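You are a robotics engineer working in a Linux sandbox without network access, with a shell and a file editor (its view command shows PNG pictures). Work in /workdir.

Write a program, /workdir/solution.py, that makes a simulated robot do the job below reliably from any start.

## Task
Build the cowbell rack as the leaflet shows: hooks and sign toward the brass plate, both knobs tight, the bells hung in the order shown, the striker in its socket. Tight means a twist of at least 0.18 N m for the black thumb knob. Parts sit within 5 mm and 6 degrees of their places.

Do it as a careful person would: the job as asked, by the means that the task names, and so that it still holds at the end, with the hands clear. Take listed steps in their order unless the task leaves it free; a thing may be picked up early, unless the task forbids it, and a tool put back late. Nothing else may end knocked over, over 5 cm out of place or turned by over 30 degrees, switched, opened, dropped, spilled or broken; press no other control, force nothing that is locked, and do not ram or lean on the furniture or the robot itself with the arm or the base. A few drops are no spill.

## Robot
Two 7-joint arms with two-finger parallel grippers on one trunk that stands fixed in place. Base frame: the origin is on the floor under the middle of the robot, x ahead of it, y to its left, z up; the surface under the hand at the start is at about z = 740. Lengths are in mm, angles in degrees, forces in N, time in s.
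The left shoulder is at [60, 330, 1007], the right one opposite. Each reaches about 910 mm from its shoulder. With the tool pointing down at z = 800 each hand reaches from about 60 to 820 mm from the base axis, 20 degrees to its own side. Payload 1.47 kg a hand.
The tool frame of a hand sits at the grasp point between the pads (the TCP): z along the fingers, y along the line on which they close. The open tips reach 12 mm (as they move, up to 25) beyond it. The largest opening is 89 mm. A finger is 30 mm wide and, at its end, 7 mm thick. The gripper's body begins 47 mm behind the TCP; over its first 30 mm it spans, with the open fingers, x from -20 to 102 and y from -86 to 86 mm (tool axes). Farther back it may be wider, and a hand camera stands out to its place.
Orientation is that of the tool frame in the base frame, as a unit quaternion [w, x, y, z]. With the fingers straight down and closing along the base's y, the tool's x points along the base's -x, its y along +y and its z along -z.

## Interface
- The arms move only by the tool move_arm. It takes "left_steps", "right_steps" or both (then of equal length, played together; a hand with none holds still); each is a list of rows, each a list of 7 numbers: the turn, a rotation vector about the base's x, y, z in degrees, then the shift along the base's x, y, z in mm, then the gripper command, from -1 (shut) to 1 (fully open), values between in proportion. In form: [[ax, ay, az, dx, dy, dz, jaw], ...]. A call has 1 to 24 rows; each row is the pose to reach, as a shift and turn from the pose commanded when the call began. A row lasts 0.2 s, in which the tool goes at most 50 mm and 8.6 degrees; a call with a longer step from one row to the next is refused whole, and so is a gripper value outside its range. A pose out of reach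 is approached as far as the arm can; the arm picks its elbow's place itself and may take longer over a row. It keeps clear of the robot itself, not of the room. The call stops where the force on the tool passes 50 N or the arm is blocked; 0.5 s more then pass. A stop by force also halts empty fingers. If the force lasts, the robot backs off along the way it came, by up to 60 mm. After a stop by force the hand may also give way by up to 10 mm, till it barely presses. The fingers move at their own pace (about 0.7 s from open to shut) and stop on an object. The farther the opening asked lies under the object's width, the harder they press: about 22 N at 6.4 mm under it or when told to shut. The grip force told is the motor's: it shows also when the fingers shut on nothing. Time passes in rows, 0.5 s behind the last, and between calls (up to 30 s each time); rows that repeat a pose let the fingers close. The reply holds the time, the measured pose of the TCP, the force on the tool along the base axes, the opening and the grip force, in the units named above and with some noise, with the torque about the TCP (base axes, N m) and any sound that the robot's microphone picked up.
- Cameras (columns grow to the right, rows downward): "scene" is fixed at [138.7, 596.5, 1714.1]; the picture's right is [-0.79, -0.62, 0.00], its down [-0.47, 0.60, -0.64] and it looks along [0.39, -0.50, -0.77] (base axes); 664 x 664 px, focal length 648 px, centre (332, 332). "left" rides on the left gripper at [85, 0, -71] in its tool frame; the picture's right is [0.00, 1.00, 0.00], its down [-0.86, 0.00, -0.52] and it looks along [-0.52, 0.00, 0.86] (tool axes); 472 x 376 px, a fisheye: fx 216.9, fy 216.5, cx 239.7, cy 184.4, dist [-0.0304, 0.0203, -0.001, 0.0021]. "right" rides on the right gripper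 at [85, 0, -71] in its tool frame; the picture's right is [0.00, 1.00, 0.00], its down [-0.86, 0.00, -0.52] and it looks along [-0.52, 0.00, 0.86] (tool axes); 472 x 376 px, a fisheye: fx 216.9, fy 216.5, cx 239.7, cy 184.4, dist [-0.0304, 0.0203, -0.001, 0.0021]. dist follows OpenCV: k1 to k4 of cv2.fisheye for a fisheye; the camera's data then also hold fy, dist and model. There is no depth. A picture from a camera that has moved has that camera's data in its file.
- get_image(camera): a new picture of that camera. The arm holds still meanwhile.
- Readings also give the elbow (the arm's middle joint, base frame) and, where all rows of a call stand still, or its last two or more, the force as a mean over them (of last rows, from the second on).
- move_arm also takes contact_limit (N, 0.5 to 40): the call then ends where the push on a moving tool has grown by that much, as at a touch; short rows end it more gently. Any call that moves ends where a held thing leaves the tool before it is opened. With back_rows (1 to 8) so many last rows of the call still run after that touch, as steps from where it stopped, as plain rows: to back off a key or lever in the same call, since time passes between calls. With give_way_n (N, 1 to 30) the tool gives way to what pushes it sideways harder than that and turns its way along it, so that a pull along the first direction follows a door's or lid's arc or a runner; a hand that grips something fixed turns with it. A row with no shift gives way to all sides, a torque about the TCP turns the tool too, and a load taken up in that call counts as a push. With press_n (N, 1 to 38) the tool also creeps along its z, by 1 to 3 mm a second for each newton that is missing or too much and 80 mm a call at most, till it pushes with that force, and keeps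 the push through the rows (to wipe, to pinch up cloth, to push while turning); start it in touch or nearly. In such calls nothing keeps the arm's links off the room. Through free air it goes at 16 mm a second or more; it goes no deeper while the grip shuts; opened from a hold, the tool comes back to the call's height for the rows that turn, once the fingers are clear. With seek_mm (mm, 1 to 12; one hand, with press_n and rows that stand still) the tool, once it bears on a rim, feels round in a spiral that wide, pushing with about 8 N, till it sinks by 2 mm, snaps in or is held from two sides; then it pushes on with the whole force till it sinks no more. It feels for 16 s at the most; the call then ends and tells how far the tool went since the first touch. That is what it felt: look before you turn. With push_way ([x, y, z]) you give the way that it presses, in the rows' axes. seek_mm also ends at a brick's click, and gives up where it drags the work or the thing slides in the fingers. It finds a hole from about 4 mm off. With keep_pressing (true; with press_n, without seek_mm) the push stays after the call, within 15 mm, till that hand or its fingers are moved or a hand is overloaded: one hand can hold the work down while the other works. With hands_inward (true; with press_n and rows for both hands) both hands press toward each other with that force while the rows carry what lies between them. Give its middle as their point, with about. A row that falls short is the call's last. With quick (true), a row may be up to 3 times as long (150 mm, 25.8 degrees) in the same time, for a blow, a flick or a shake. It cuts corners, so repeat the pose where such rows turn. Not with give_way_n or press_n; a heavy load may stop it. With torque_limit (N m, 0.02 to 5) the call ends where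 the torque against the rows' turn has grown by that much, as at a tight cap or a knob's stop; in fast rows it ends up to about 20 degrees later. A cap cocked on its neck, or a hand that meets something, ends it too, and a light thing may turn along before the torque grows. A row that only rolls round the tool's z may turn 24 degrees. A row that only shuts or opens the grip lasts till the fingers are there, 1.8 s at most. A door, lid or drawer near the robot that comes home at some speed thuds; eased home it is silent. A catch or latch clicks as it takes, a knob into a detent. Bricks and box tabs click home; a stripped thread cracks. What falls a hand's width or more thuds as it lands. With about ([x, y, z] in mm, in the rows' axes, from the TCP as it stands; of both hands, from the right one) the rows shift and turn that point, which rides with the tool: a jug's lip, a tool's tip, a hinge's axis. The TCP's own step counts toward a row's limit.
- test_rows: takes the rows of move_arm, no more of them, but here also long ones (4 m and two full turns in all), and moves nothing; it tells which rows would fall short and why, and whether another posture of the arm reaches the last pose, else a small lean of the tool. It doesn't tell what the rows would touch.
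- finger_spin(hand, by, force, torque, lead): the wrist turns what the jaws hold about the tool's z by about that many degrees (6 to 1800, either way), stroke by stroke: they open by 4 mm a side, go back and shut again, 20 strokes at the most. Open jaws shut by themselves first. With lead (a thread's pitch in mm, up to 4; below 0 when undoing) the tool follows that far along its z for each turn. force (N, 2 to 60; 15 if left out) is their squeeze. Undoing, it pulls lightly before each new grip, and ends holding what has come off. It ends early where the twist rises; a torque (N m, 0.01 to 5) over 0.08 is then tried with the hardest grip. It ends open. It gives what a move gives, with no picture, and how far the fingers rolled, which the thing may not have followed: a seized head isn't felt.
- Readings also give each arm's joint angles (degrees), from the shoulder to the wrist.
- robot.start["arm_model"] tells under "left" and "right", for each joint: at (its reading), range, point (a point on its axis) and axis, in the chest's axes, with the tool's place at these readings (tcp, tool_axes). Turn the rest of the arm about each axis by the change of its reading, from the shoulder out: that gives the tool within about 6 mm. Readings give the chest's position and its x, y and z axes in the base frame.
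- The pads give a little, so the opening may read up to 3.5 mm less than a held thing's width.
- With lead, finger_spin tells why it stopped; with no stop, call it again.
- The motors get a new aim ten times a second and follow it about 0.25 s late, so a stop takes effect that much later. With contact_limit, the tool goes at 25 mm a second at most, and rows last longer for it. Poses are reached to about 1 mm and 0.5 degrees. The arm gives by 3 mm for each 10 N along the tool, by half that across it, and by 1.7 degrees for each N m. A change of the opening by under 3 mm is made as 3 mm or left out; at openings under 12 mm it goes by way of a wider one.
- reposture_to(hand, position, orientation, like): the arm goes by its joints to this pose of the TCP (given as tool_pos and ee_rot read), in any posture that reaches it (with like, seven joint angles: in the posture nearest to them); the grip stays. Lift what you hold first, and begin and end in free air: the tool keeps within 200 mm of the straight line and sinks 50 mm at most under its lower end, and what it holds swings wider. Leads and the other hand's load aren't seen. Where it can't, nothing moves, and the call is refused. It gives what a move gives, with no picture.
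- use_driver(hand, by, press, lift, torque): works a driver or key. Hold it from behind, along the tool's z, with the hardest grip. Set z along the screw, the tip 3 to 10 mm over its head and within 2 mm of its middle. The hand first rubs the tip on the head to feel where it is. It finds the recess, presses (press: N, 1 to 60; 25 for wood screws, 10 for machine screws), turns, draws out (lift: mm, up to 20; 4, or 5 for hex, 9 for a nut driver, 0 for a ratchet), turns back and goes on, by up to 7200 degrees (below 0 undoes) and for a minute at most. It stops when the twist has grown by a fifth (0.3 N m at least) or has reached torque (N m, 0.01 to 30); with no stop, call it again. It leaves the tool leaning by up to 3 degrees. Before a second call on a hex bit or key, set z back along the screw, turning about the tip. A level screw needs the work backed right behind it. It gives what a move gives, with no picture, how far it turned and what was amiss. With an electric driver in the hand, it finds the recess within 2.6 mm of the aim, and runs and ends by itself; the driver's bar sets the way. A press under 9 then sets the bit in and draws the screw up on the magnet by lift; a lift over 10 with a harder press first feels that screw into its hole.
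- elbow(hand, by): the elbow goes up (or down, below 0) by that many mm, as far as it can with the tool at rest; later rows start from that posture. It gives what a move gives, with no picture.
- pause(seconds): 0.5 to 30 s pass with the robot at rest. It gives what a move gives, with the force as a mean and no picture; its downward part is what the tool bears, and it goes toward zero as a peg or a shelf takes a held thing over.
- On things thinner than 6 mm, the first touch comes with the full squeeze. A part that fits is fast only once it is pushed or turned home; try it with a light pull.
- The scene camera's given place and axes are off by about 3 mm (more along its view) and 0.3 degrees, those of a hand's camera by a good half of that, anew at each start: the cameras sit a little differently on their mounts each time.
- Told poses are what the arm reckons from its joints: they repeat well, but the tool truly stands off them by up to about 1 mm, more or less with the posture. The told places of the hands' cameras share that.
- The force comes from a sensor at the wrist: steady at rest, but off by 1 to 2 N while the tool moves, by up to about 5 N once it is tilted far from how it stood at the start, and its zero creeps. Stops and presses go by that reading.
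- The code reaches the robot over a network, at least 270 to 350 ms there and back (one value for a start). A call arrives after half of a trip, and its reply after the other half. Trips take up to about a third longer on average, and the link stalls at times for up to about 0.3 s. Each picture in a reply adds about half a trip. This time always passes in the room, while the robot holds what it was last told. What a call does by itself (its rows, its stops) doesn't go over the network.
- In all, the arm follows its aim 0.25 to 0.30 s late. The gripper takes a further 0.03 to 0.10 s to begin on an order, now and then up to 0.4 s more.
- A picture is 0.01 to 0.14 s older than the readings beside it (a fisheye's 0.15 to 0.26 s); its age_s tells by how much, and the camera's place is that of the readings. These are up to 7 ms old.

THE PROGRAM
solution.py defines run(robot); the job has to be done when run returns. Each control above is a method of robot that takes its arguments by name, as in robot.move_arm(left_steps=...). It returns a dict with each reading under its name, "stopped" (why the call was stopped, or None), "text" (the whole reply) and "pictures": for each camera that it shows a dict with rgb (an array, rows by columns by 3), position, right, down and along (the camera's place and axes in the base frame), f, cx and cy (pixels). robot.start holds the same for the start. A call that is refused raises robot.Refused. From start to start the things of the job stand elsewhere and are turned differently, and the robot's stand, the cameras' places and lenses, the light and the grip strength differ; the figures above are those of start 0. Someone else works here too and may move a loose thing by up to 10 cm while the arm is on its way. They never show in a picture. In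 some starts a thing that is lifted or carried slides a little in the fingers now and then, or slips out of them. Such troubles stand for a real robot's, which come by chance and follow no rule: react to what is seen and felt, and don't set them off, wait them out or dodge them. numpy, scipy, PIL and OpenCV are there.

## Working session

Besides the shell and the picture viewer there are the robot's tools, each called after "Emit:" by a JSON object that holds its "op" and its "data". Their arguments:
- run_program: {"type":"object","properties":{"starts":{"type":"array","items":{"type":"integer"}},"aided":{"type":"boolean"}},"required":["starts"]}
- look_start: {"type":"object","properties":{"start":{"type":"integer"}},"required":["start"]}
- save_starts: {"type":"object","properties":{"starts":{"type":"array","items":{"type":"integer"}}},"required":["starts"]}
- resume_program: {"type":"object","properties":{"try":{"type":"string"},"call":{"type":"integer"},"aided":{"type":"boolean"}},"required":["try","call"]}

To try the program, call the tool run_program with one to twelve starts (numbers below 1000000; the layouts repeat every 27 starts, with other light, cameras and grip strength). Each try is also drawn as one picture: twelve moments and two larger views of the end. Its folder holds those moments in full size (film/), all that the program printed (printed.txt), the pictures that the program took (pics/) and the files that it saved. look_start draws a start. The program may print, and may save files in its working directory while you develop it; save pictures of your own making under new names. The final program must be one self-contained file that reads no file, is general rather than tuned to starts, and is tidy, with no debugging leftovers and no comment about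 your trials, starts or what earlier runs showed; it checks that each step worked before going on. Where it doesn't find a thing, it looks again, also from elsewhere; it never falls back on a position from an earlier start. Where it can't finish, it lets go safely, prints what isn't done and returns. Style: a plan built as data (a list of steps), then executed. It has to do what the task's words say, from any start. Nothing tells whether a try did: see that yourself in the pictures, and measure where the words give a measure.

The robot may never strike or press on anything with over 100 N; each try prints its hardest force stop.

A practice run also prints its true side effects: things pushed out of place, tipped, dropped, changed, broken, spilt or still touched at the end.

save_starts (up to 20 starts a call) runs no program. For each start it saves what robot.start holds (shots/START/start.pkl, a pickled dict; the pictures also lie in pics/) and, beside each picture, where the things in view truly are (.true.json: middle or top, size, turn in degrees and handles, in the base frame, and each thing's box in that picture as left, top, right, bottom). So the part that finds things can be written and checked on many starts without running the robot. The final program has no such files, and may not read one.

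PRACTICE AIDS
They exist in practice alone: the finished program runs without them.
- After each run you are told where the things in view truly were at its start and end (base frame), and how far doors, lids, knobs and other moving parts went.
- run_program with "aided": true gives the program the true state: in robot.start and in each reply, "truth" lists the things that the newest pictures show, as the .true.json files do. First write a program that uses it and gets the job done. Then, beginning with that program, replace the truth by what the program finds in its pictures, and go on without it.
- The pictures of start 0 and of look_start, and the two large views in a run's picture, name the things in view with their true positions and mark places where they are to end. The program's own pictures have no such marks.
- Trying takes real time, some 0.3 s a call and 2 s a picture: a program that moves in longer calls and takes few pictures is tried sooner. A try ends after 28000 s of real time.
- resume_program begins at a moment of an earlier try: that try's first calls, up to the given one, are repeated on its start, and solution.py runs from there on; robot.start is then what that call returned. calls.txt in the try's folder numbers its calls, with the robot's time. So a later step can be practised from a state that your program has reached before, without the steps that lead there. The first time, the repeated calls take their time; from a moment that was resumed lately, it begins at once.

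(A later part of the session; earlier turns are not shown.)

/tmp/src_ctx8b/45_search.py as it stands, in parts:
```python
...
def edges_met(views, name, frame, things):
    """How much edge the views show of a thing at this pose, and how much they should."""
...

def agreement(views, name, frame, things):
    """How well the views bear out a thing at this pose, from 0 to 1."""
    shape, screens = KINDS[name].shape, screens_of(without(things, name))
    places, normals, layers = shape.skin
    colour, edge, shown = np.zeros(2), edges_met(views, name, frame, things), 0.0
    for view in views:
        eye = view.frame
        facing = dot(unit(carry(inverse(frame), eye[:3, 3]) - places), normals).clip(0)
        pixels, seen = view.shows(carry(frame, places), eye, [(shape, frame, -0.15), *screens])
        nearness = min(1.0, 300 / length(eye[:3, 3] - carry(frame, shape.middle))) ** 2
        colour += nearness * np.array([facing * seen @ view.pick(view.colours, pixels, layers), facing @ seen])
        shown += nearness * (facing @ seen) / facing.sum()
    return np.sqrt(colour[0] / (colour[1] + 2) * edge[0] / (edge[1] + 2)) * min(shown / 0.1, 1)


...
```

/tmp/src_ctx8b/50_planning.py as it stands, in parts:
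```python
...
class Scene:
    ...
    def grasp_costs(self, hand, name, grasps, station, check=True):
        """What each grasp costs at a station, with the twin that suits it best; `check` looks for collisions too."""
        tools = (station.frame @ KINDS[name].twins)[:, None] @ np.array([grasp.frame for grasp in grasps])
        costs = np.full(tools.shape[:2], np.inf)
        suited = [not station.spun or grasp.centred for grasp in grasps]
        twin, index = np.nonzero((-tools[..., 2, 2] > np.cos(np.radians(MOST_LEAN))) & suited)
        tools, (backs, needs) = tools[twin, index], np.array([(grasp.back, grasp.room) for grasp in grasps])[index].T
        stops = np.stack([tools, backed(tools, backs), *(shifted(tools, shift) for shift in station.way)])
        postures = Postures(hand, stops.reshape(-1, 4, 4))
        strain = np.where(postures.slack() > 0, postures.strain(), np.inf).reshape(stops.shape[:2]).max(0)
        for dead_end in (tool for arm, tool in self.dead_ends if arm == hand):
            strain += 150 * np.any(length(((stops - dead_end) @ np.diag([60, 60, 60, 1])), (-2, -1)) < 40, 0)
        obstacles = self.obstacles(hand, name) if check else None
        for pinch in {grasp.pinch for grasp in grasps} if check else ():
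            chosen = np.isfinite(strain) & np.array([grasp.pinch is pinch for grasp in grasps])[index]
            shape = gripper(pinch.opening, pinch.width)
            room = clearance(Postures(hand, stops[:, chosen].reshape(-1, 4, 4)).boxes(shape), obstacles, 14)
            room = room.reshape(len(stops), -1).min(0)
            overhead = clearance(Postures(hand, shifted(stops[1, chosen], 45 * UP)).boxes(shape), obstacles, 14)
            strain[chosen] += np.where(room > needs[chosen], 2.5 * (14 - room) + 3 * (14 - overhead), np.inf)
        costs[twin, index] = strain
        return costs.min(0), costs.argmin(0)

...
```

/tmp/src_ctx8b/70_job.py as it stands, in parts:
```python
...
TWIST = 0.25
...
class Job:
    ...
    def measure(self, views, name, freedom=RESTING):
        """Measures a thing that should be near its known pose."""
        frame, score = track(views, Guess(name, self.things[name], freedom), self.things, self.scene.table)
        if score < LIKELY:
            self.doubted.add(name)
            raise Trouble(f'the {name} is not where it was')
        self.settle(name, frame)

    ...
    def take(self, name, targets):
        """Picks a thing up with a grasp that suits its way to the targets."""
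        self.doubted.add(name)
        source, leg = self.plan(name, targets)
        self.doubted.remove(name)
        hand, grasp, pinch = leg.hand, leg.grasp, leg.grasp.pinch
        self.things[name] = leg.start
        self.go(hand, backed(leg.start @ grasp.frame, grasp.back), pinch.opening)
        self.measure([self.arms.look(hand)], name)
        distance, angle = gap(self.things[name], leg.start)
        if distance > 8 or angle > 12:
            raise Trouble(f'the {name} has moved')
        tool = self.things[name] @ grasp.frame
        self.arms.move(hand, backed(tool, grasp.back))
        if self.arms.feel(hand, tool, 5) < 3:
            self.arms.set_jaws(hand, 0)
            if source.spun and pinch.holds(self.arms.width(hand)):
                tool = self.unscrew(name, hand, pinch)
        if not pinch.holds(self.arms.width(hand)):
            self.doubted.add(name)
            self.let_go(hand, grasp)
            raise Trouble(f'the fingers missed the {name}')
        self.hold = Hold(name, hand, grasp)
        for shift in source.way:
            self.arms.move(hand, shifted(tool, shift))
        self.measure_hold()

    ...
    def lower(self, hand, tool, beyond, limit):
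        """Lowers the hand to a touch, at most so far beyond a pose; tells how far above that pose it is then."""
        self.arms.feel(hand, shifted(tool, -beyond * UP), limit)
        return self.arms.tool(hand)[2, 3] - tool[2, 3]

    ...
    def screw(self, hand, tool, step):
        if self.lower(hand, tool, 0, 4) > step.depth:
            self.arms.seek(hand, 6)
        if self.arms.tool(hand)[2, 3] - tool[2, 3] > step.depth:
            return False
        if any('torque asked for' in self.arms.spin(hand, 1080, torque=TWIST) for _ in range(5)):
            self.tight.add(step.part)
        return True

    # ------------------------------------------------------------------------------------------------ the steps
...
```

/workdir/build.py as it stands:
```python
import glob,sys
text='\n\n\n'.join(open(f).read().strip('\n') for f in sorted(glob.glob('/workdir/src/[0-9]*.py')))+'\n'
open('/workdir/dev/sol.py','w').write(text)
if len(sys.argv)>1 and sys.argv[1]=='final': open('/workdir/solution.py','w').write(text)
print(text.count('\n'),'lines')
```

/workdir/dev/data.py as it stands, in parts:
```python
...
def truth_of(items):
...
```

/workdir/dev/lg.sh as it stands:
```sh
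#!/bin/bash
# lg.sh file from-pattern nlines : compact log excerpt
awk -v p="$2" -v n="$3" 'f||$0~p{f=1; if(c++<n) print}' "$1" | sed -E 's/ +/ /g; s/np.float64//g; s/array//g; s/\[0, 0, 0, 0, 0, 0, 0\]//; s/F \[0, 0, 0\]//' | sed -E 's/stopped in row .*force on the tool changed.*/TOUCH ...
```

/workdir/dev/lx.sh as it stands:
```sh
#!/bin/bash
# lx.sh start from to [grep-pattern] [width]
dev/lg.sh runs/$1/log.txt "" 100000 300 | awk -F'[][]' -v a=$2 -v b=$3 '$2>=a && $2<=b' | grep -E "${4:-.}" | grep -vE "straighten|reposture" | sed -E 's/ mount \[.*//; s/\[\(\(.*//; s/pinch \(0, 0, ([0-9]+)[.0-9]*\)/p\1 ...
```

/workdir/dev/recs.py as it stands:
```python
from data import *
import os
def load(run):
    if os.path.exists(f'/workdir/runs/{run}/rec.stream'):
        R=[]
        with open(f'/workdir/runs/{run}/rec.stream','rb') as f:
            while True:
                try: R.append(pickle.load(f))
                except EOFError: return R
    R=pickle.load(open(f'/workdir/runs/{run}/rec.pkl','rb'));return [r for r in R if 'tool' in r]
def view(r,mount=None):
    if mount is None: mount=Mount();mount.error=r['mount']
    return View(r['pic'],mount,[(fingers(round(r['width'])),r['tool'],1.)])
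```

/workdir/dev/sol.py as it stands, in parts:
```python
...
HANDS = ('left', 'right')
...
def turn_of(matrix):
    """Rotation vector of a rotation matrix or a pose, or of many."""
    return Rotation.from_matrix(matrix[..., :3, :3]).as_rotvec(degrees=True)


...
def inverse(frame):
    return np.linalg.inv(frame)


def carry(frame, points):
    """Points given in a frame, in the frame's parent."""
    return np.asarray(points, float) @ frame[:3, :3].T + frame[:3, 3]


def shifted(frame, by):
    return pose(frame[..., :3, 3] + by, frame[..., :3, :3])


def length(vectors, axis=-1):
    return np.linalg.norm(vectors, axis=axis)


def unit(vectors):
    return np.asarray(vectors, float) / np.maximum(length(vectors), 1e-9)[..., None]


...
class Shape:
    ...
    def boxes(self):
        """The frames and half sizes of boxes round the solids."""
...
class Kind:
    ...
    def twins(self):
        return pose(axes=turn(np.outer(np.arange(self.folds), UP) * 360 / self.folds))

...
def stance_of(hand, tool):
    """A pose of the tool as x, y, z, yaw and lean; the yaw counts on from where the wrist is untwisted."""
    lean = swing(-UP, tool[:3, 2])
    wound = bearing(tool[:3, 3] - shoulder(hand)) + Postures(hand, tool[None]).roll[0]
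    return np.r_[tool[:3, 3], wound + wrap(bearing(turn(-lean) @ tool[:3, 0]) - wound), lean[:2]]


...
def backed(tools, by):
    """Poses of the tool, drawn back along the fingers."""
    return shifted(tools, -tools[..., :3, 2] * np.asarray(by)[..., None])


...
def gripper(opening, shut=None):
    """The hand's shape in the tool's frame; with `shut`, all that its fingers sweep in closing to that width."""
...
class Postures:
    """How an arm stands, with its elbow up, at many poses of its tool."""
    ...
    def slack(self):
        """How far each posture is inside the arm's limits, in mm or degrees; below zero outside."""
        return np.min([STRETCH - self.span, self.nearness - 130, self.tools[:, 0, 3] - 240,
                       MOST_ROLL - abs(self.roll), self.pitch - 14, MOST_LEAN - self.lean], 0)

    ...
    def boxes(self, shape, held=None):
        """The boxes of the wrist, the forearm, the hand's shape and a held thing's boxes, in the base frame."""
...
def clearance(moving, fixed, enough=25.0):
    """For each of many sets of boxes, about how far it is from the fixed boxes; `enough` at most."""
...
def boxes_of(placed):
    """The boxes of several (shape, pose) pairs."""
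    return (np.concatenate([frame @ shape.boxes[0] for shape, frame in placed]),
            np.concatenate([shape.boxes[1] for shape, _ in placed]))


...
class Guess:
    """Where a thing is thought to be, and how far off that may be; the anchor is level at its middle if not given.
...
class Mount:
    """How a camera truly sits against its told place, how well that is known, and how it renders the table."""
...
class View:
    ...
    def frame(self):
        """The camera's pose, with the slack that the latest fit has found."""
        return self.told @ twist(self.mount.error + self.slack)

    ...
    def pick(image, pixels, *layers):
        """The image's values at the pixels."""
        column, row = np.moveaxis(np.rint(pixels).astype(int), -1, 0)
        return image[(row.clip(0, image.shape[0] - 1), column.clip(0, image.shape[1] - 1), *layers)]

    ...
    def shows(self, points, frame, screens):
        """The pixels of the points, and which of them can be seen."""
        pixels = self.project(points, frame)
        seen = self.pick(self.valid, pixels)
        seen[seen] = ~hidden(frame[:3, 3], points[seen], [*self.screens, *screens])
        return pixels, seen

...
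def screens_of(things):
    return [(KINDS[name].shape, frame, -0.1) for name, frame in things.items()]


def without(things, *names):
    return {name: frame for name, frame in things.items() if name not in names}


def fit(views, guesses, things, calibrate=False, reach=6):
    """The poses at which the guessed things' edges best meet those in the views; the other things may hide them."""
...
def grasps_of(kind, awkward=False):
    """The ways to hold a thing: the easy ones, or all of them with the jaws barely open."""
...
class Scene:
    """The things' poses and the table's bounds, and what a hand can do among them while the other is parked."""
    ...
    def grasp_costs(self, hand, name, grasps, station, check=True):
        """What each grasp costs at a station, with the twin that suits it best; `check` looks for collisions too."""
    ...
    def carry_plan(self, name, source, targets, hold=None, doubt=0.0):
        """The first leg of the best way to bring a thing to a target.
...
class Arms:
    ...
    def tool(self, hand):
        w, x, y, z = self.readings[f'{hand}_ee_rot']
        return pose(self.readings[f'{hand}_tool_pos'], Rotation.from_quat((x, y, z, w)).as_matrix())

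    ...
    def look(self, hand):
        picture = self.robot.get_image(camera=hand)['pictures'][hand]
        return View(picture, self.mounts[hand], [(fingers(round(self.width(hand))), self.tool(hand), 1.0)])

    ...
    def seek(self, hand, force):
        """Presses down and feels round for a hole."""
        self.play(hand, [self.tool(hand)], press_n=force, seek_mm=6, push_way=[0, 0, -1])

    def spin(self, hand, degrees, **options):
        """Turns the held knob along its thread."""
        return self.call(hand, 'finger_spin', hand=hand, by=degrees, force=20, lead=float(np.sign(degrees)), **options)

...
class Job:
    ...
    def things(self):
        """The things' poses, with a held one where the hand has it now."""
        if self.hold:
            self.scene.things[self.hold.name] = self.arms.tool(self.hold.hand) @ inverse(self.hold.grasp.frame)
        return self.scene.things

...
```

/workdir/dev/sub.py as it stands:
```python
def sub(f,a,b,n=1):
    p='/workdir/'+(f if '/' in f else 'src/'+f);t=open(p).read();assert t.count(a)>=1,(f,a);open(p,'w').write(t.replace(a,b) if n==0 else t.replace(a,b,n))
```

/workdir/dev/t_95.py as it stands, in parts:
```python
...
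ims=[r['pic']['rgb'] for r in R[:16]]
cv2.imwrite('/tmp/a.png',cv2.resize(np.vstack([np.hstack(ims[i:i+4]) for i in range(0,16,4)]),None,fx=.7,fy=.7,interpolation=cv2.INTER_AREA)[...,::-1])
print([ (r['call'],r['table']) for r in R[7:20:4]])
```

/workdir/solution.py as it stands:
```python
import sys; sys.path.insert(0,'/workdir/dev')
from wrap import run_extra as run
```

```bash
cd /workdir && for s in 86 90 92 94 97 98 99 103 104 107; do echo "== $s $(grep -E 'STEP|EXTRA' runs/024_start$s/log.txt | sed -E 's/^\[([0-9]+) [0-9]+s\] (STEP )?/\1:/; s/(first|second) //; s/ bell//' | tr '\n' ' ')"; grep -E "TROUBLE|ASIDE|RELAY|FIND|False|thud" runs/024_start$s/log.txt | sed -E 's/\[\(array.*//; s/ from \[.*\] / /' | cut -c1-120; done; cat /tmp/survey_new.txt | wc -l
```

```text
== 86 59:post 82:post 108:beam 132:knob 158:knob 186:sign 211:red 234:yellow 259:green 284:white 307:striker 334:review 342:EXTRA green 428:green 
[39 556s]  FIND base
[53 726s]  FIND base
[345 4302s] TROUBLE the green bell is not where it was 
[345 4302s]  FIND green bell
[358 4399s] TROUBLE the green bell is not where it was 
[358 4399s]  FIND green bell
[373 4525s] TROUBLE the green bell is not where it was 
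[373 4525s]  FIND green bell
[386 4645s] TROUBLE the green bell is not where it was 
[386 4645s]  FIND green bell
[401 4759s] TROUBLE the green bell is not where it was 
[401 4759s]  FIND green bell
== 90 72:post 97:post 122:beam 144:knob 168:knob 196:sign 220:red 243:yellow 267:green 290:white 314:striker 339:review 345:EXTRA sign 363:sign 
[38 573s]  FIND base
[52 747s]  FIND base
[66 918s]  FIND base
== 92 57:post 79:post 109:beam 139:knob 163:knob 189:sign 213:red 238:yellow 263:green 289:white 335:striker 357:review 369:EXTRA sign 385:sign 
[37 600s]  FIND base
[51 775s]  FIND base
[97 1274s] TROUBLE the second post does not go into its place 
[289 4064s]  plan white bell  right pinch (0, 0, 50.7) RELAY
[299 4140s]  plan white bell held right pinch (0, 0, 50.7) RELAY
== 94 28:post 50:post 75:beam 99:knob 125:knob 172:sign 195:red 239:yellow 262:green 286:white 308:striker 334:review 343:EXTRA red 359:red 
[125 2125s]  plan second knob  left pinch (0, 0, 9) RELAY
[135 2175s]  plan second knob held left pinch (0, 0, 9) RELAY
[195 3237s]  plan red bell  right pinch (0, 0, 68) RELAY
[206 3321s]  plan red bell held right pinch (0, 0, 68) RELAY
== 97 47:post 69:post 93:beam 118:knob 144:knob 191:sign 213:red 239:yellow 262:green 286:white 312:striker 336:review 342:EXTRA green 398:green 
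[28 384s] ASIDE second knob
[144 2228s]  plan second knob  left pinch (0, 0, 9) RELAY
[153 2283s]  plan second knob held left pinch (0, 0, 9) RELAY
[345 4444s] TROUBLE the green bell is not where it was 
[345 4444s]  FIND green bell
[359 4544s] TROUBLE the green bell is not where it was 
[359 4544s]  FIND green bell
[372 4650s] TROUBLE the green bell is not where it was 
[372 4650s]  FIND green bell
== 98 76:post 98:post 122:beam 150:knob 198:review 206:knob 263:knob 310:sign 333:red 357:yellow 383:green 405:white 427:striker 452:review 465:EXTRA red 481:red 
[28 394s] ASIDE white bell
[56 752s]  FIND base
[70 946s]  FIND base
[150 1730s] TROUBLE no hand can bring the first knob to its place 
[150 1730s]  FIND first knob
[156 1777s] TROUBLE no hand can bring the first knob to its place 
[156 1777s]  FIND first knob
[163 1836s] TROUBLE no hand can bring the first knob to its place 
[163 1836s]  FIND first knob
[169 1889s] TROUBLE no hand can bring the first knob to its place 
[169 1889s]  FIND first knob
[176 1966s] TROUBLE no hand can bring the first knob to its place 
[176 1966s]  FIND first knob
[182 2027s] TROUBLE no hand can bring the first knob to its place 
[182 2027s]  FIND first knob
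[189 2105s] TROUBLE no hand can bring the first knob to its place 
[189 2105s]  FIND first knob
[195 2167s] TROUBLE no hand can bring the first knob to its place 
[206 2267s]  FIND first knob
[216 2349s]  plan first knob  left pinch (0, 0, 9) RELAY
[228 2424s]  plan first knob held left pinch (0, 0, 9) RELAY
[263 3324s]  plan second knob  left pinch (0, 0, 9) RELAY
[273 3393s]  plan second knob held left pinch (0, 0, 9) RELAY
== 99 44:post 103:post 127:beam 155:knob 203:knob 229:sign 255:red 282:yellow 309:green 360:white 407:striker 428:review 433:knob 441:EXTRA yellow 458:yellow 
[37 558s]  FIND base
[60 843s] TROUBLE the base is not where it was 
[60 843s] ASIDE first post
[70 982s]  FIND base
[155 1713s]  plan first knob  left pinch (0, 0, 9) RELAY
[164 1754s]  plan first knob held left pinch (0, 0, 9) RELAY
[309 4040s]  plan green bell  right pinch (0, 0, 55.8) RELAY
[321 4135s]  plan green bell held right pinch (0, 0, 55.8) RELAY
[360 4390s]  plan white bell  right pinch (0, 0, 50.7) RELAY
[371 4471s]  plan white bell held right pinch (0, 0, 50.7) RELAY
[433 4942s]   inspect second knob False 0.44 | truth d[ 0.8  0.1 -0.2] yaw 33.0 tilt 1
== 103 62:post 86:post 110:beam 164:knob 189:knob 236:sign 283:red 307:yellow 333:green 359:white 385:striker 414:review 421:EXTRA green 437:green 
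[28 373s] ASIDE beam
[56 769s]  FIND base
[110 1310s]  plan beam  right pinch (0, 0, 10) RELAY
[123 1441s]  plan beam held right pinch (0, 0, 10) RELAY
[189 2441s]  plan second knob  left pinch (0, 0, 9) RELAY
[198 2491s]  plan second knob held left pinch (0, 0, 9) RELAY
[239 3420s] TROUBLE the left hand finds no clear way [] 
[239 3420s]  plan sign  left pinch (0, 0, 34) RELAY
[250 3493s]  plan sign held left pinch (0, 0, 34) RELAY
== 104 48:post 72:post 95:beam 117:knob 142:knob 199:sign 222:red 265:yellow 290:green 313:white 334:striker 360:review 367:EXTRA knob 390:knob 
[28 393s] ASIDE red bell
[142 2197s]  plan second knob  left pinch (0, 0, 9) RELAY
[147 2231s] TROUBLE the second knob is not where it was 
[147 2231s]  FIND second knob
[154 2275s]  plan second knob  left pinch (0, 0, 9) RELAY
[163 2329s]  plan second knob held left pinch (0, 0, 9) RELAY
[222 3364s]  plan red bell  right pinch (0, 0, 68) RELAY
[231 3415s]  plan red bell held right pinch (0, 0, 68) RELAY
== 107 85:post 109:post 134:beam 177:knob 243:knob 267:sign 292:red 316:yellow 343:green 390:white 419:striker 441:review 453:EXTRA white 470:white 
[28 400s] ASIDE beam
[61 839s]  FIND base
[78 1072s]  FIND base
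[145 1717s] TROUBLE a part slipped out of the right hand 
[145 1717s]  FIND beam
[177 1917s]  plan first knob  left pinch (0, 0, 9) RELAY
[189 2012s]  plan first knob held left pinch (0, 0, 9) RELAY
[214 2212s] TROUBLE the first knob has slid in the fingers 
[214 2213s]  plan first knob held right pinch (0, 0, 9) RELAY
[343 4539s]  plan green bell  right pinch (0, 0, 55.8) RELAY
[352 4604s]  plan green bell held right pinch (0, 0, 55.8) RELAY
1
```

```bash
cd /workdir && dev/lx.sh 024_start98 28 156 "track|plan|TROUBLE|STEP|slide|stroke|ASIDE|misfit" 150 | tail -32; echo; dev/lx.sh 024_start98 198 232 "track|plan|TROUBLE|STEP|search" 170; ls runs/024_start98/*.pkl | head -1; cat /tmp/survey_new.txt
```

```text
[47] stroke right [793.8 -90.7 794.8 -9.7 6.5 -18.9] [-69.5 8.1]
[52] track base 1 0.66 [708.3 -243.9 740 ] [0 0 -99.8] moved [-0.8 -0.2 0 ] [0 0 -0.1] | d[-1.3 -1.1 0 ] yaw -100 tilt 0
[62] stroke right [748.4 -75.4 793.9 -2 5.4 -14 ] [-58.2 5 ]
[66] track base 1 0.66 [684 -240 740] [0 0 -92] moved [-0.8 -0.5 0 ] [0 0 -0] | d[-1 -1 0] yaw -92 tilt 0
[76] STEP first post
[76] plan first post right p128 from [666.3 34.8 889.8 -1.8 -0.3 -10 ] to [671.4 -68.6 897.9 4.6 0.8 -10 ] 
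[80] track first post 1 0.57 [667.8 34.7 752 ] [0 0 -1] moved [-0.2 -0.1 0 ] [0 0 0.8] | d[-0.8 -1.7 -0.5] yaw -91 tilt 0
[85] track first post 1 0.69 [668.6 34.3 796.8] [-0.2 -0.5 -1.2] moved [-0.1 -0.1 -0.2] [-0.2 -0.6 0 ] | d[0.2 -0.7 0.7] yaw -91 tilt 1
[85] plan first post held right p128 from [666.2 34.8 934.8 -1.2 -0.2 -10 ] to [671.6 -68.7 897.5 4.6 1 -9.5] 
[88] track base 1 0.69 [664.4 -237.6 740 ] [0 0 -85.4] moved [0.1 0 0 ] [0 0 0] | d[-1.4 -2.3 0 ] yaw -85 tilt 0
[93] misfit first post 0.00 [-168 22.3 20 ] [0 0 90]
[98] misfit first post 0.24 [-168.6 22.2 20.6] [0 0.1 89.3]
[98] STEP second post
[98] plan second post right p128 from [547.9 37.1 890 -1.1 0 0 ] to [700.3 -404 898 4.6 0 0 ] 
[103] track second post 1 0.73 [547.6 37.1 752 ] [0 0 179.2] moved [-0.3 0 0 ] [0 0 0.3] | d[-0.6 -1.1 -0.5] yaw -91 tilt 0
[108] plan second post held right p128 from [547.1 36.8 935.1 -0.7 0.3 0.1] to [700.4 -404 897.6 4.6 -0.2 0.4] 
[112] track base 1 0.59 [664.9 -237.9 740 ] [0 0 -85.5] moved [0.2 0.3 0 ] [0 0 -0.1] | d[-1.9 -2 0 ] yaw -85 tilt 0
[117] misfit second post 0.00 [168 22.3 20 ] [0 0 -90]
[122] misfit second post 0.20 [168 22.5 20.5] [0.2 0.4 -90.6]
[122] STEP beam
[122] plan beam right p10 from [465.4 -122.7 768.5 85 0 0 ] to [687 -235.7 938.5 94.5 0 0 ] 
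[129] track beam 1 0.65 [465.7 -122 740 ] [0 0 -95.2] moved [0.3 0.8 0 ] [0 0 -0.1] | d[-1.4 -1.9 -0.5] yaw -95 tilt 0
[134] track beam 1 0.66 [465.8 -122.2 763.4] [0.1 0.2 -95.2] moved [0 0.1 -6.7] [-0.1 -0.1 -0.2] | d[-0.4 -1.7 0.1] yaw -95 tilt 0
[134] plan beam held right p10 from [465.8 -122.3 798.6 85.1 0.3 0.1] to [687 -235.8 945.5 94.7 0.2 0.2] 
[137] track beam 1 0.66 [622.5 -240.5 954.4] [0.4 0.1 -85.5] moved [0.1 0 0.2] [0 0 0.1] | d[-1.1 -1.7 0.2] yaw -85 tilt 0
[137] track base 1 0.59 [665.1 -237.9 740 ] [0 0 -85.7] moved [0.1 -0.2 0 ] [0 0 -0.2] | d[-2.1 -2.1 0 ] yaw -85 tilt 0
[146] misfit beam 0.00 [-0.2 22.2 170 ] [0 0 -0]
[150] misfit beam 0.22 [-1 22 170.3] [0.1 0 -0.3]
[150] STEP first knob
[150] TROUBLE no hand can bring the first knob to its place 
[156] track first knob 2 0.00 [674.6 -67.8 928 ] [0 0 -85.9] moved [0 0 0] [0 0 -0] | d[4.4 182.8 -188 ] yaw 138 tilt 0
[156] TROUBLE no hand can bring the first knob to its place 

[198] STEP review
[206] track base 2 0.63 [664.9 -238.1 740 ] [0 0 -85.4] moved [0.1 0 0 ] [0 0 0.1] | d[-1.9 -1.9 0 ] yaw -85 tilt 0
[206] STEP first knob
[216] track first knob 2 0.00 [674.8 -67.5 928 ] [0.5 -0.7 -85.8] moved [0 0 0] [0 0 -0] | d[4.4 182.5 -188 ] yaw 138 tilt 0
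[216] search first knob 2 0.73 [787.3 111.4 740 ] [0 0 166] | d[-1.3 -1.4 0 ] yaw 155 tilt 0
[216] plan first knob left p9 from [775.1 114.5 768.1 -14 -2.4 -9.7] to [513.8 -50.9 768.1 -75 -9.7 -2.6] RELAY
[223] track first knob 1 0.69 [786.3 110.6 740 ] [0 0 -14] moved [-1 -0.8 0 ] [0 0 -0] | d[-0.3 -0.6 0 ] yaw 155 tilt 0
[228] plan first knob held left p9 from [774.2 113.5 798.3 -14 -2.3 -9.7] to [513.7 -51 769 -75 -9.7 -2.6] RELAY
runs/024_start98/plan150.pkl
019_start12 [937. -88.] -93 0.77 23 err 1.4 max 1.9 score min 0.66 med 0.76 
019_start13 [869. 183.] -101 0.8 22 err 1.3 max 1.5 score min 0.62 med 0.79 
```

```bash
cd /workdir && cat src/55_sliding.py; dev/lx.sh 024_start99 28 72 "" 170; echo; dev/lx.sh 024_start86 342 360 "" 170
```

```text
# ---------------------------------------------------------------------------------------------------- sliding the base

def buildable(scene, base):
    """Whether the hands reach every place of the rack with ease if the base stands at this pose."""
    bare = Scene({'base': base, 'leaflet': scene.things['leaflet'], 'holder': scene.things['holder']}, scene.table)
    stages = sorted(bare.stages(), key=lambda stage: not stage[1].spun)
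    return all(any(effort < 125 for effort in stage.efforts(step.part, station, check))
               for check in (False, True) for step, station, stage in stages)


def hemmed_in(scene):
    """The loose parts that the rack would make hard to get at."""
    for step, _, stage in scene.stages():
        source = Station(scene.things[step.part], 45 * UP[None])
        if min(stage.efforts(step.part, source)) > max(min(scene.efforts(step.part, source)) + 30, 130):
            yield step.part


def pulled(base, first, second, drift):
    """The base's pose when its ends have come so far toward the robot, straight across it or drifting aside."""
    way = turn(drift * UP) @ base[:3, 1] * -np.sign(base[0, 1])
    a, b = carry(base, [(-POST_X, 0, 0), (POST_X, 0, 0)]) + np.outer((first, second), way)
    return standing(*(a + b) / 2, bearing(b - a))


def slide_goal(scene):
    """The nearest pose of the base at which the rack can be built, and the poses that it passes on the way."""
    base, shape = scene.things['base'], KINDS['base'].shape
    fixtures = boxes_of([(KINDS[name].shape, scene.things[name]) for name in ('leaflet', 'holder')])
    pulls = [(a, b, drift) for a, b in product(range(0, 300, 15), repeat=2) for drift in (0, -20, 20) if abs(a - b) < 110]
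    for a, b, drift in sorted(pulls, key=lambda pull: max(pull[:2]) + 0.5 * min(pull[:2]) + 2 * abs(pull[2])):
        way = np.array([pulled(base, share * (a + 12), share * (b + 12), drift) for share in np.linspace(0, 1, 9)])
        room = clearance((way[:, None] @ shape.boxes[0], shape.boxes[1]), fixtures)
        if (room.min() > min(room[0] - 1, 12) and inside(scene.table, carry(way[-1], shape.corners)).min() > 0
                and buildable(scene, pulled(base, a, b, drift))):
            return way
    raise Trouble('there is no place in reach for the base')


def stroke(scene, goal):
    """The next pull toward the goal, with shut fingers behind a socket or the plate: hand, first and last pose."""
    base, fingers_at = scene.things['base'], gripper(0).edges[0]
    side = np.sign(base[0, 1])
    behind = side * base[:3, 1]
    ends = np.array([(-POST_X, 0, 0), (POST_X, 0, 0)])
    needs = carry(goal, ends) - carry(base, ends)
    end = np.argmax(needs @ -behind)
    pull = unit(needs[end] * (1, 1, 0)) * min(length(needs[end]), np.ptp(needs @ behind) + 45, 65)
    hooks = [((ends[end, 0], POST_Y + side * 15.3, SOCKET_TOP), PLATE), ((ends[end, 0] * 0.9, side * 62, PLATE), 0)]
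    hooks += [((STRIKER_AT[0], STRIKER_AT[1] + side * 11, 48), PLATE + 7)] if end else []
    options = []
    for hand, (edge, floor), yaw, lean, share in product(HANDS, hooks, range(0, 360, 90), range(0, 56, 5), (1, 0.5)):
        edge = carry(base, edge)
        axes = tool_axes(bearing(behind) + yaw, lean * unit(np.cross(edge - shoulder(hand), UP)))
        points = fingers_at @ axes.T
        height = TABLE + floor + 5 - points[:, 2].min()
        low = points[points[:, 2] + height < edge[2] + 2]
        at = edge + (5 - (low @ behind).min()) * behind - (low @ base[:3, 0]).mean() * base[:3, 0]
        first = pose((*at[:2], height), axes)
        last = shifted(first, share * pull - 5 * behind)
        postures = Postures(hand, np.array([first, shifted(first, 45 * UP), last, shifted(last, 45 * UP)]))
        if postures.slack().min() > -6:
            boxes = postures.boxes(gripper(0))
            room = min(clearance(boxes, scene.obstacles(hand), 14)[:2].min(),
                       clearance(boxes, scene.obstacles(hand, 'base'), 14).min())
            if room > 2.5:
                options.append((postures.strain().max() + 25 * (yaw % 180 > 0) - 5 * room - 80 * share, hand, first, last))
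    if not options:
        raise Trouble('no hand can get behind the base')
    return min(options, key=lambda option: option[0])[1:]
[28] search base 8 0.73 [653.4 15.8 740 ] [0 0 107.4] | d[-0.4 0.2 0 ] yaw 107 tilt 0
[28] search beam 8 0.79 [419.1 42.7 740 ] [0 0 -88.5] | d[-0.6 -0.1 -0.5] yaw -89 tilt 0
[28] search leaflet 8 0.83 [884.6 47.2 740 ] [0 0 -89.4] 
[28] search holder 8 0.62 [565.3 304.3 740 ] [0 0 1.1] | d[-0.3 -0.3 1 ] yaw 1 tilt 0
[28] track first post 8 0.74 [505.6 302.5 752 ] [0 0 1.5] moved [0.3 -0.7 0 ] [0 0 0.5] | d[-0.6 0.5 -0.5] yaw -89 tilt 0
[28] track second post 8 0.79 [625.5 304.8 752 ] [0 0 1.1] moved [0.2 -0.5 0 ] [0 0 0.1] | d[-0.5 1.2 -0.5] yaw -89 tilt 0
[28] track striker 8 0.82 [565.6 304.3 752 ] [0 0 1] moved [0.2 0.1 0 ] [0 0 0] | d[-0.6 -0.3 0 ] yaw -89 tilt 0
[28] search sign 8 0.86 [552.5 399.6 740 ] [0 0 -9.8] | d[-0.5 -0.6 0 ] yaw -10 tilt 0
[28] search red bell 8 0.80 [447.7 -430.5 740 ] [0 0 -85.3] | d[0.3 0.5 0.5] yaw 95 tilt 0
[28] search yellow bell 8 0.85 [419.5 -257 740 ] [0 0 -143.7] | d[0.5 1 -0.3] yaw 37 tilt 0
[28] search green bell 8 0.80 [625 -277.9 740 ] [0 0 159.5] | d[0 -0.1 0.6] yaw 160 tilt 0
[28] search white bell 8 0.73 [673.4 -408 740 ] [0 0 -82.6] | d[-0.4 0 0.1] yaw 95 tilt 0
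[28] search first knob 8 0.81 [384.2 484.5 740 ] [0 0 -21.2] | d[-0.2 -0.5 0 ] yaw 83 tilt 0
[28] search second knob 8 0.77 [685.2 400.7 740 ] [0 0 158.8] | d[-0.2 0.3 0 ] yaw 62 tilt 0
[28] slide [652.8 15.6 740 ] [0 0 107.3] -> [627.1 7.6 740 ] [0 0 102.2]
[28] stroke right [715.7 -140.8 791.3 17.3 1.4 -4.8] [-45 -13.3]
[33] track base 1 0.69 [652.3 14.8 740 ] [0 -0.1 107.5] moved [-0.5 -0.8 0 ] [0 0 0.2] | d[0.7 1.2 0 ] yaw 107 tilt 0
[34] mv right {'cl': 5} [715.7 -140.8 791.4] F [-0.1, -0.1, 0.2] T [0.02, -0.03, 0.01] w 0 
[35] mv right {'cl': 25} [677.4 -152.6 799 ] F [10.3, 2.5, 5.2] T [0.02, -0.06, -0.02] w 0 
[37] FIND base
[44] search base 2 0.76 [636.3 9 740 ] [0 0 101.5] | d[0.7 0 0 ] yaw 102 tilt 0
[44] STEP first post
[44] plan first post left p128 from [505.6 308 888.6 -88.4 -30 -0.8] to [647.1 -155.1 896.6 -78.5 -29.4 -6 ] 
[51] track first post 1 0.62 [505.2 303.3 752 ] [0 0 -87.5] moved [-0.5 0.3 0 ] [0 0 0.9] | d[-0.2 -0.2 -0.5] yaw -89 tilt 0
[53] mv left {'cl': 5} [505.2 308 888.7] F [-0.3, 0.6, -0.3] T [-0.1, -0.03, 0.02] w 40 
[56] hold first post | d[-0.8 -0.1 0.4] yaw -87 tilt 0
[56] plan first post held left p128 from [505.4 307.9 934.1 -87.4 -29.6 -1.7] to [647.1 -155.3 896.9 -78.5 -29.1 -6.1] 
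[60] track base 1 0.40 [636.7 8.7 740 ] [0 0 101.5] moved [0.3 -0.3 0 ] [0 0 -0.1] | d[0.3 0.3 0 ] yaw 102 tilt 0
[60] TROUBLE the base is not where it was 
[60] ASIDE first post
[60] plan first post held left p128 from [647 -155.2 943.8 -78.5 -28.9 -6.3] to [617.1 457.1 877 90 29.7 0.2] 
[65] hold first post | d[0 1.3 -0.4] yaw 90 tilt 2
[67] mv left {'cl': 3} [617.3 457.7 878.5] F [-0.3, 0.6, 0.4] T [-0.08, -0.03, -0.02] w 22 TOUCH
[70] track first post 1 0.85 [617.9 464.8 740 ] [0 0 90.3] moved [0.9 2.8 0 ] [0 0 0.3] | d[-0.9 0.2 0.5] yaw 90 tilt 0
[70] FIND base

[342] MAIN DONE 11 t 1121.1
[342] TRUTH [('slate rack base', [654, -25, 765], -96, 0), ('oak post', [657, -194, 849], -98, 0), ('oak post', [695, 140, 849], -98, 0), ('hook beam', [654, -24, 923], -
[342] EXTRA green bell
[342] plan green bell right p55 from [629.8 -57.7 929 -6.8 -0.9 -0.2] to [629.7 -58.1 929 -6.7 -0.1 0 ] 
[345] track green bell 1 0.00 [637.1 -59.7 854.8] [-0.5 -0.9 -96.8] moved [0 0 0] [0 0 -0] | d[-0.9 -0.8 -0.2] yaw -97 tilt 1
[345] TROUBLE the green bell is not where it was 
[345] FIND green bell
[353] track green bell 2 0.74 [636.9 -59.3 854.7] [-0.1 -0.1 -97.6] moved [0.2 -0.3 0 ] [0 0 -1] | d[-0.9 -0.8 -0.1] yaw -97 tilt 1
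[353] plan green bell right p55 from [629.9 -58.2 929 -7.6 -0.1 0 ] to [629.7 -58.1 929 -6.7 -0.1 0 ] 
[358] track green bell 1 0.00 [636.9 -59.3 854.7] [-0.1 0.1 82.4] moved [0 0 0] [0 0 -0] | d[-0.9 -0.8 -0.1] yaw -97 tilt 1
[358] TROUBLE the green bell is not where it was 
[358] FIND green bell
```

```bash
cd /workdir && cat > dev/t_plan.py <<'E'
from recs import *
import time
things,table,(name,source,targets)=pickle.load(open(sys.argv[1],'rb'))
s=Scene(things,table);print(table,name,source.frame[:3,3],source.way,[t.frame[:3,3] for t in targets])
print({k:v[:3,3].round() for k,v in things.items()})
for awk in (False,True):
    G=grasps_of(KINDS[name],awk);print('awkward',awk,len(G))
    for h in HANDS:
        for lab,st in (('src',source),('tgt',targets[0])):
            for chk in (False,True):
                c=s.grasp_costs(h,name,G,st,chk)[0];print(h,lab,chk,np.isfinite(c).sum(),round(c.min()) if np.isfinite(c.min()) else '-',end=' | ')
        print()
t=time.time()
try:
    l=s.carry_plan(name,source,targets);print(l.hand,stance_of(l.hand,l.start@l.grasp.frame),stance_of(l.hand,l.end@l.grasp.frame),l.target in targets)
except Trouble as e: print(e)
print(time.time()-t)
E
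python dev/t_plan.py runs/024_start98/plan150.pkl;python dev/t_plan.py runs/024_start89/plan306.pkl
```

```text
[[ 382.   -753.  ]
 [1093.    526.15]] first knob [787.06 111.62 740.  ] [[ 0.  0. 30.]] [array([674.61, -67.84, 927.99])]
{'base': array([ 665., -238.,  740.]), 'beam': array([ 687., -235.,  910.]), 'leaflet': array([946., -67., 740.]), 'holder': array([609.,  36., 740.]), 'first post': array([674., -68., 760.]), 'second post': array([ 700., -404.,  760.]), 'striker': array([608.,  36., 752.]), 'sign': array([527., 252., 740.]), 'red bell': array([ 610., -599.,  740.]), 'yellow bell': array([ 551., -400.,  740.]), 'green bell': array([ 450., -542.,  740.]), 'white bell': array([483., 142., 740.]), 'first knob': array([787., 112., 740.]), 'second knob': array([680., 117., 740.])}
awkward False 432
left src False 124 27 | left src True 18 62 | left tgt False 0 - | left tgt True 0 - | 
right src False 12 122 | right src True 0 - | right tgt False 2 31 | right tgt True 0 - | 
awkward True 2304
left src False 498 27 | left src True 98 49 | left tgt False 0 - | left tgt True 0 - | 
right src False 52 121 | right src True 0 - | right tgt False 8 31 | right tgt True 0 - | 
no hand can bring the first knob to its place
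5.844074010848999
[[ 332. -708.]
 [1048.  578.]] second knob [ 720.29 -280.89  760.  ] [[ 0.  0. 30.]] [array([ 715.7 , -326.53,  927.96])]
{'base': array([ 654., -168.,  740.]), 'beam': array([ 676., -163.,  910.]), 'leaflet': array([ 912., -122.,  740.]), 'holder': array([448., 224., 740.]), 'first post': array([636.,   1., 760.]), 'second post': array([ 716., -326.,  760.]), 'striker': array([448., 225., 752.]), 'sign': array([614., 367., 740.]), 'red bell': array([ 717., -477.,  740.]), 'yellow bell': array([ 539., -495.,  740.]), 'green bell': array([ 451., -407.,  740.]), 'white bell': array([ 359., -252.,  740.]), 'first knob': array([636.,   0., 928.]), 'second knob': array([ 720., -281.,  760.])}
awkward False 432
left src False 0 - | left src True 0 - | left tgt False 0 - | left tgt True 0 - | 
right src False 156 1 | right src True 0 - | right tgt False 4 23 | right tgt True 2 50 | 
awkward True 2304
left src False 0 - | left src True 0 - | left tgt False 0 - | left tgt True 0 - | 
right src False 624 1 | right src True 0 - | right tgt False 12 23 | right tgt True 4 38 | 
no hand can bring the second knob to its place
3.464761257171631
```

```bash
cd /workdir && cat > dev/t_plan2.py <<'E'
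from recs import *
things,table,(name,source,targets)=pickle.load(open(sys.argv[1],'rb'))
s=Scene(things,table);G=[g for g in grasps_of(KINDS[name]) if g.centred];st=targets[0]
print(len(G),[(g.frame[:3,3].round(1),round(g.back)) for g in G],st.frame)
c,tw=s.grasp_costs('right',name,G,st,False);print(c)
for g,t,cc in zip(G,tw,c):
  if np.isfinite(cc):
    T=st.frame@KINDS[name].twins[t]@g.frame
    stops=np.stack([T,backed(T,g.back),*(shifted(T,x) for x in st.way)]);P=Postures('right',stops);b=P.boxes(gripper(g.pinch.opening,g.pinch.width))
    print(P.span.round(),{n:clearance(b,boxes_of([(KINDS[n].shape,F)])).min().round(1) for n,F in things.items() if clearance(b,boxes_of([(KINDS[n].shape,F)])).min()<25})
print(turn_of(things['beam']),things['beam'][:3,3])
E
python dev/t_plan2.py runs/024_start98/plan150.pkl; cat /tmp/survey_new.txt
```

```text
4 [(array([-0.,  0., 19.]), 40), (array([-0. ,  0. , 27.5]), 37), (array([ 0.,  0., 19.]), 40), (array([ 0. ,  0. , 27.5]), 37)] [[  0.07   1.     0.   674.61]
 [ -1.     0.07  -0.   -67.84]
 [  0.     0.     1.   927.99]
 [  0.     0.     0.     1.  ]]
[31.34   inf 31.34   inf]
[621. 634. 629.] {'beam': np.float64(-4.7), 'first post': np.float64(10.1)}
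[621. 634. 629.] {'beam': np.float64(-4.7), 'first post': np.float64(10.1)}
[  0.     0.   -85.86] [ 686.73 -235.4   909.99]
019_start12 [937. -88.] -93 0.77 23 err 1.4 max 1.9 score min 0.66 med 0.76 
019_start13 [869. 183.] -101 0.8 22 err 1.3 max 1.5 score min 0.62 med 0.79 
019_start15 [ 973. -102.] -88 0.77 26 err 1.3 max 2.0 score min 0.70 med 0.77 
```

```bash
cd /workdir && python - <<'E'
import sys;sys.path.insert(0,'dev')
from sub import sub
sub('src/50_planning.py','''        strain = np.where(postures.slack() > 0, postures.strain(), np.inf).reshape(stops.shape[:2]).max(0)
''','''        slack = postures.slack()
        strain = np.where(slack > -7, postures.strain() + 20 * (2 - slack).clip(0), np.inf)
        strain = strain.reshape(stops.shape[:2]).max(0)
''')
sub('src/70_job.py','''        if self.lower(hand, tool, 0, 4) > step.depth:
            self.arms.seek(hand, 6)
        if self.arms.tool(hand)[2, 3] - tool[2, 3] > step.depth:
            return False
        if any('torque asked for' in self.arms.spin(hand, 1080, torque=TWIST) for _ in range(5)):
            self.tight.add(step.part)
        return True
''','''        """Sets a knob over its stud, feeling for that if the knob stays high, and spins it tight."""
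        if self.lower(hand, tool, 0, 4) > step.depth - 1:
            self.arms.seek(hand, 6)
        if self.arms.tool(hand)[2, 3] - tool[2, 3] > step.depth:
            return False
        for _ in range(5):
            stopped = self.arms.spin(hand, 1080, torque=TWIST)
            if 'torque asked for' in stopped:
                self.tight.add(step.part)
            if step.part in self.tight or 'nothing' in stopped:
                break
        return True
''')
sub('src/45_search.py','''def agreement(views, name, frame, things):
    """How well the views bear out a thing at this pose, from 0 to 1."""
    shape, screens = KINDS[name].shape, screens_of(without(things, name))
    places, normals, layers = shape.skin
    colour, edge, shown = np.zeros(2), edges_met(views, name, frame, things), 0.0
    for view in views:
        eye = view.frame
        facing = dot(unit(carry(inverse(frame), eye[:3, 3]) - places), normals).clip(0)
        pixels, seen = view.shows(carry(frame, places), eye, [(shape, frame, -0.15), *screens])
        nearness = min(1.0, 300 / length(eye[:3, 3] - carry(frame, shape.middle))) ** 2
        colour += nearness * np.array([facing * seen @ view.pick(view.colours, pixels, layers), facing @ seen])
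        shown += nearness * (facing @ seen) / facing.sum()
    return np.sqrt(colour[0] / (colour[1] + 2) * edge[0] / (edge[1] + 2)) * min(shown / 0.1, 1)
''','''def colours_met(views, name, frame, things):
    """How much colour the views show of a thing at this pose, how much they should, and its share that is in sight."""
    shape, screens, total = KINDS[name].shape, screens_of(without(things, name)), np.zeros(3)
    places, normals, layers = shape.skin
    for view in views:
        eye = view.frame
        facing = dot(unit(carry(inverse(frame), eye[:3, 3]) - places), normals).clip(0)
        pixels, seen = view.shows(carry(frame, places), eye, [(shape, frame, -0.15), *screens])
        nearness = min(1.0, 300 / length(eye[:3, 3] - carry(frame, shape.middle))) ** 2
        shown = nearness * facing * seen
        total += shown @ view.pick(view.colours, pixels, layers), shown.sum(), shown.sum() / facing.sum()
    return total


def agreement(views, name, frame, things):
    """How well the views bear out a thing at this pose, from 0 to 1."""
    colour, edge = colours_met(views, name, frame, things), edges_met(views, name, frame, things)
    return np.sqrt(colour[0] / (colour[1] + 2) * edge[0] / (edge[1] + 2)) * min(colour[2] / 0.1, 1)
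''')
sub('src/70_job.py','''        self.measure([self.arms.look(hand)], name)
        distance, angle = gap(self.things[name], leg.start)
''','''        views = [self.arms.look(hand)]
        if colours_met(views, name, leg.start, self.things)[2] > 0.12:
            self.measure(views, name)
        distance, angle = gap(self.things[name], leg.start)
''')
E
sleep 420; cat /tmp/survey_new.txt; ps aux | grep python | head
```

```text
019_start12 [937. -88.] -93 0.77 23 err 1.4 max 1.9 score min 0.66 med 0.76 
019_start13 [869. 183.] -101 0.8 22 err 1.3 max 1.5 score min 0.62 med 0.79 
019_start15 [ 973. -102.] -88 0.77 26 err 1.3 max 2.0 score min 0.70 med 0.77 
019_start16 [957. 161.] -84 0.76 24 err 1.1 max 2.0 score min 0.69 med 0.77 
019_start17 [946. -69.] -94 0.76 58 err 0.7 max 1.6 score min 0.55 med 0.70 {'beam'}
019_start18 [883.  47.] -90 0.77 17 err 0.8 max 1.5 score min 0.68 med 0.75 
019_start19 [1062.  -52.] -92 0.71 16 err 1.3 max 2.3 score min 0.71 med 0.81 
019_start20 [960. -19.] -83 0.73 17 err 1.2 max 1.8 score min 0.70 med 0.77 
019_start21 [967.  68.] -86 0.74 16 err 0.7 max 2.1 score min 0.71 med 0.81 
019_start22 [951.  40.] -82 0.75 17 err 2.0 max 2.5 score min 0.68 med 0.78 
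019_start23 [945.  34.] -82 0.75 18 err 0.9 max 1.5 score min 0.71 med 0.79 
019_start25 [1009.   -2.] -91 0.7 17 err 1.2 max 1.8 score min 0.67 med 0.73 
020_start54 [946. -12.] -86 0.7 16 err 1.5 max 2.4 score min 0.70 med 0.81 
020_start55 [1064.  -61.] -95 0.67 16 err 1.1 max 1.8 score min 0.67 med 0.81 
020_start56 [913.   7.] -88 0.79 16 err 1.6 max 3.0 score min 0.68 med 0.77 
020_start58 [955. -12.] -94 0.69 20 err 0.6 max 1.6 score min 0.64 med 0.74 
020_start61 [914.  85.] -93 0.74 15 err 1.7 max 2.6 score min 0.68 med 0.77 
020_start64 [976. -66.] -86 0.78 15 err 1.7 max 2.8 score min 0.69 med 0.77 
020_start66 [938. -86.] -93 0.78 15 err 0.5 max 1.3 score min 0.71 med 0.79 
020_start69 [ 973. -100.] -88 0.79 16 err 1.5 max 1.9 score min 0.69 med 0.79 
020_start73 [1064.  -54.] -92 0.73 16 err 1.1 max 1.8 score min 0.68 med 0.81 
020_start74 [962. -20.] -83 0.7 17 err 0.9 max 1.3 score min 0.70 med 0.80 
020_start75 [965.  70.] -86 0.68 23 err 1.3 max 2.2 score min 0.61 med 0.73 
020_start78 [943. 161.] -106 0.74 17 err 0.9 max 1.6 score min 0.65 med 0.79 
024_start103 [949.  41.] -82 0.74 22 err 1.4 max 2.2 score min 0.69 med 0.75 
024_start104 [945.  34.] -82 0.74 18 err 0.9 max 1.6 score min 0.73 med 0.79 
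024_start107 [966. -85.] -101 0.76 19 err 1.2 max 1.9 score min 0.66 med 0.78 
024_start86 [931. -67.] -93 0.75 19 err 0.8 max 1.5 score min 0.69 med 0.80 
agent    10346  0.0  0.0   4320  2684 ?        S    00:05   0:00 grep python
```

```bash
cd /workdir && awk 'length>120 {print FILENAME":"FNR": "$0}' src/*; sleep 400; tail -n +29 /tmp/survey_new.txt
```

```text
src/30_robot.py:43:              ((-59, -39), (-18, 18), (-124, -76)), ((70, 110), (-17, 17), (-102, -60)), ((39, 70), (-8, 8), (-128, -92))]
src/50_planning.py:275:                      + 0.06 * length(postures.tools[:, :3, 3] - tool[:3, 3]) + 0.1 * length(turn_of(axes @ tool[:3, :3].T))
src/55_sliding.py:30:     pulls = [(a, b, drift) for a, b in product(range(0, 300, 15), repeat=2) for drift in (0, -20, 20) if abs(a - b) < 110]
src/55_sliding.py:67:                 options.append((postures.strain().max() + 25 * (yaw % 180 > 0) - 5 * room - 80 * share, hand, first, last))
src/70_job.py:110:         best = best_of((None, -1), *(track(views, Guess(name, berth.frame), others, table) for berth in self.berths(name)))
src/70_job.py:501:         self.things['base'] = pulled(before, *((travel, 0) if carry(inverse(before), first[:3, 3])[0] < 0 else (0, travel)), 0)
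024_start89 [ 912. -122.] -89 0.79 30 err 0.8 max 1.8 score min 0.60 med 0.70 
024_start90 [972. -18.] -91 0.68 20 err 1.0 max 1.6 score min 0.68 med 0.76 
024_start92 [ 956. -165.] -98 0.79 19 err 1.3 max 2.7 score min 0.69 med 0.80 
024_start94 [869. 184.] -101 0.77 23 err 0.9 max 1.2 score min 0.59 med 0.77 
   sign [91.3 90. ] 0.37
024_start95 [903. -18.] -83 0.75 46 err 0.8 max 91.3 score min 0.37 med 0.78 {'sign'}
024_start97 [959. 161.] -84 0.74 19 err 1.0 max 1.5 score min 0.70 med 0.78 
024_start98 [946. -67.] -94 0.75 19 err 2.0 max 2.5 score min 0.69 med 0.75 
024_start99 [885.  47.] -89 0.78 20 err 0.7 max 1.1 score min 0.65 med 0.79 
0 [946. -14.] -87 0.75 18 err 0.9 max 1.6 score min 0.73 med 0.82 
1 [1064.  -62.] -95 0.66 18 err 1.1 max 1.7 score min 0.66 med 0.79 
2 [911.   7.] -88 0.78 24 err 0.8 max 2.7 score min 0.60 med 0.78 
3 [ 925. -140.] -85 0.81 20 err 1.0 max 1.4 score min 0.73 med 0.81 
4 [956.  -9.] -94 0.74 21 err 1.2 max 1.9 score min 0.67 med 0.78 
5 [932. -68.] -93 0.79 20 err 0.9 max 2.0 score min 0.69 med 0.79 
6 [861.  10.] -86 0.77 19 err 1.1 max 1.7 score min 0.68 med 0.78 
7 [915.  85.] -93 0.79 20 err 1.0 max 1.7 score min 0.69 med 0.80 
8 [ 913. -122.] -88 0.79 18 err 1.1 max 1.6 score min 0.70 med 0.79 
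9 [975. -14.] -91 0.72 19 err 1.2 max 1.8 score min 0.71 med 0.80 
10 [975. -65.] -86 0.78 21 err 0.6 max 1.2 score min 0.65 med 0.77 
```

```bash
cd /workdir && python build.py && cat > dev/t_class.py <<'E'
from recs import *
PAL=np.array([(0,140,0),(110,110,160),(0,0,0),(255,255,255),(170,100,30),(255,230,0),(255,0,0),(0,255,120)],float)
rows=[]
for tag,idx in (('024_start95',[0,1,8,9]),('019_start17',[2,3,6,7])):
    R=load(tag)[:16];M={h:Mount() for h in HANDS};V=[view(r,M[r['hand']]) for r in R];T=truth_of([t for r in R for t in r['truth']])
    a=[];b=[]
    for i in idx:
        v=V[i];c=np.float32(v.colours)[...,:8];im=PAL[c.argmax(2)];im[c.max(2)<.4]=(255,0,255);a.append(v.lens['rgb'][:310]);b.append(im[:310].astype('u1'))
    rows+=[np.hstack(a),np.hstack(b)]
    for n in ('sign','beam'):
        print(tag,n,[(np.round(colours_met([v],n,T[n],T)).tolist(),np.round(edges_met([v],n,fit([v],[Guess(n,T[n])],T)[0],T)).tolist()) for v in V[:10]])
cv2.imwrite('/tmp/a.png',cv2.resize(np.vstack(rows),None,fx=.8,fy=.8,interpolation=cv2.INTER_AREA)[...,::-1])
E
python dev/t_class.py
```

```text
1998 lines
024_start95 sign [([7.0, 29.0, 1.0], [83.0, 100.0]), ([9.0, 16.0, 0.0], [48.0, 60.0]), ([0.0, 0.0, 0.0], [0.0, 0.0]), ([0.0, 0.0, 0.0], [0.0, 0.0]), ([0.0, 0.0, 0.0], [0.0, 0.0]), ([0.0, 0.0, 0.0], [0.0, 0.0]), ([6.0, 9.0, 0.0], [17.0, 18.0]), ([3.0, 8.0, 0.0], [18.0, 21.0]), ([8.0, 31.0, 1.0], [67.0, 99.0]), ([24.0, 47.0, 1.0], [73.0, 89.0])]
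024_start95 beam [([1.0, 1.0, 0.0], [9.0, 11.0]), ([5.0, 10.0, 0.0], [58.0, 82.0]), ([47.0, 81.0, 0.0], [278.0, 383.0]), ([46.0, 94.0, 1.0], [332.0, 472.0]), ([6.0, 12.0, 0.0], [66.0, 75.0]), ([7.0, 14.0, 0.0], [79.0, 96.0]), ([49.0, 90.0, 1.0], [293.0, 399.0]), ([67.0, 112.0, 1.0], [380.0, 510.0]), ([0.0, 0.0, 0.0], [7.0, 8.0]), ([0.0, 0.0, 0.0], [0.0, 0.0])]
019_start17 sign [([37.0, 56.0, 1.0], [68.0, 89.0]), ([7.0, 24.0, 1.0], [58.0, 80.0]), ([36.0, 47.0, 0.0], [51.0, 61.0]), ([23.0, 45.0, 1.0], [70.0, 85.0]), ([0.0, 0.0, 0.0], [0.0, 0.0]), ([21.0, 27.0, 0.0], [30.0, 51.0]), ([32.0, 50.0, 0.0], [71.0, 89.0]), ([25.0, 42.0, 0.0], [68.0, 87.0])]
019_start17 beam [([0.0, 0.0, 0.0], [0.0, 0.0]), ([2.0, 5.0, 0.0], [26.0, 41.0]), ([33.0, 69.0, 0.0], [217.0, 344.0]), ([32.0, 80.0, 1.0], [308.0, 438.0]), ([10.0, 24.0, 0.0], [102.0, 173.0]), ([17.0, 22.0, 0.0], [74.0, 125.0]), ([32.0, 64.0, 0.0], [170.0, 279.0]), ([46.0, 108.0, 1.0], [305.0, 496.0])]
```

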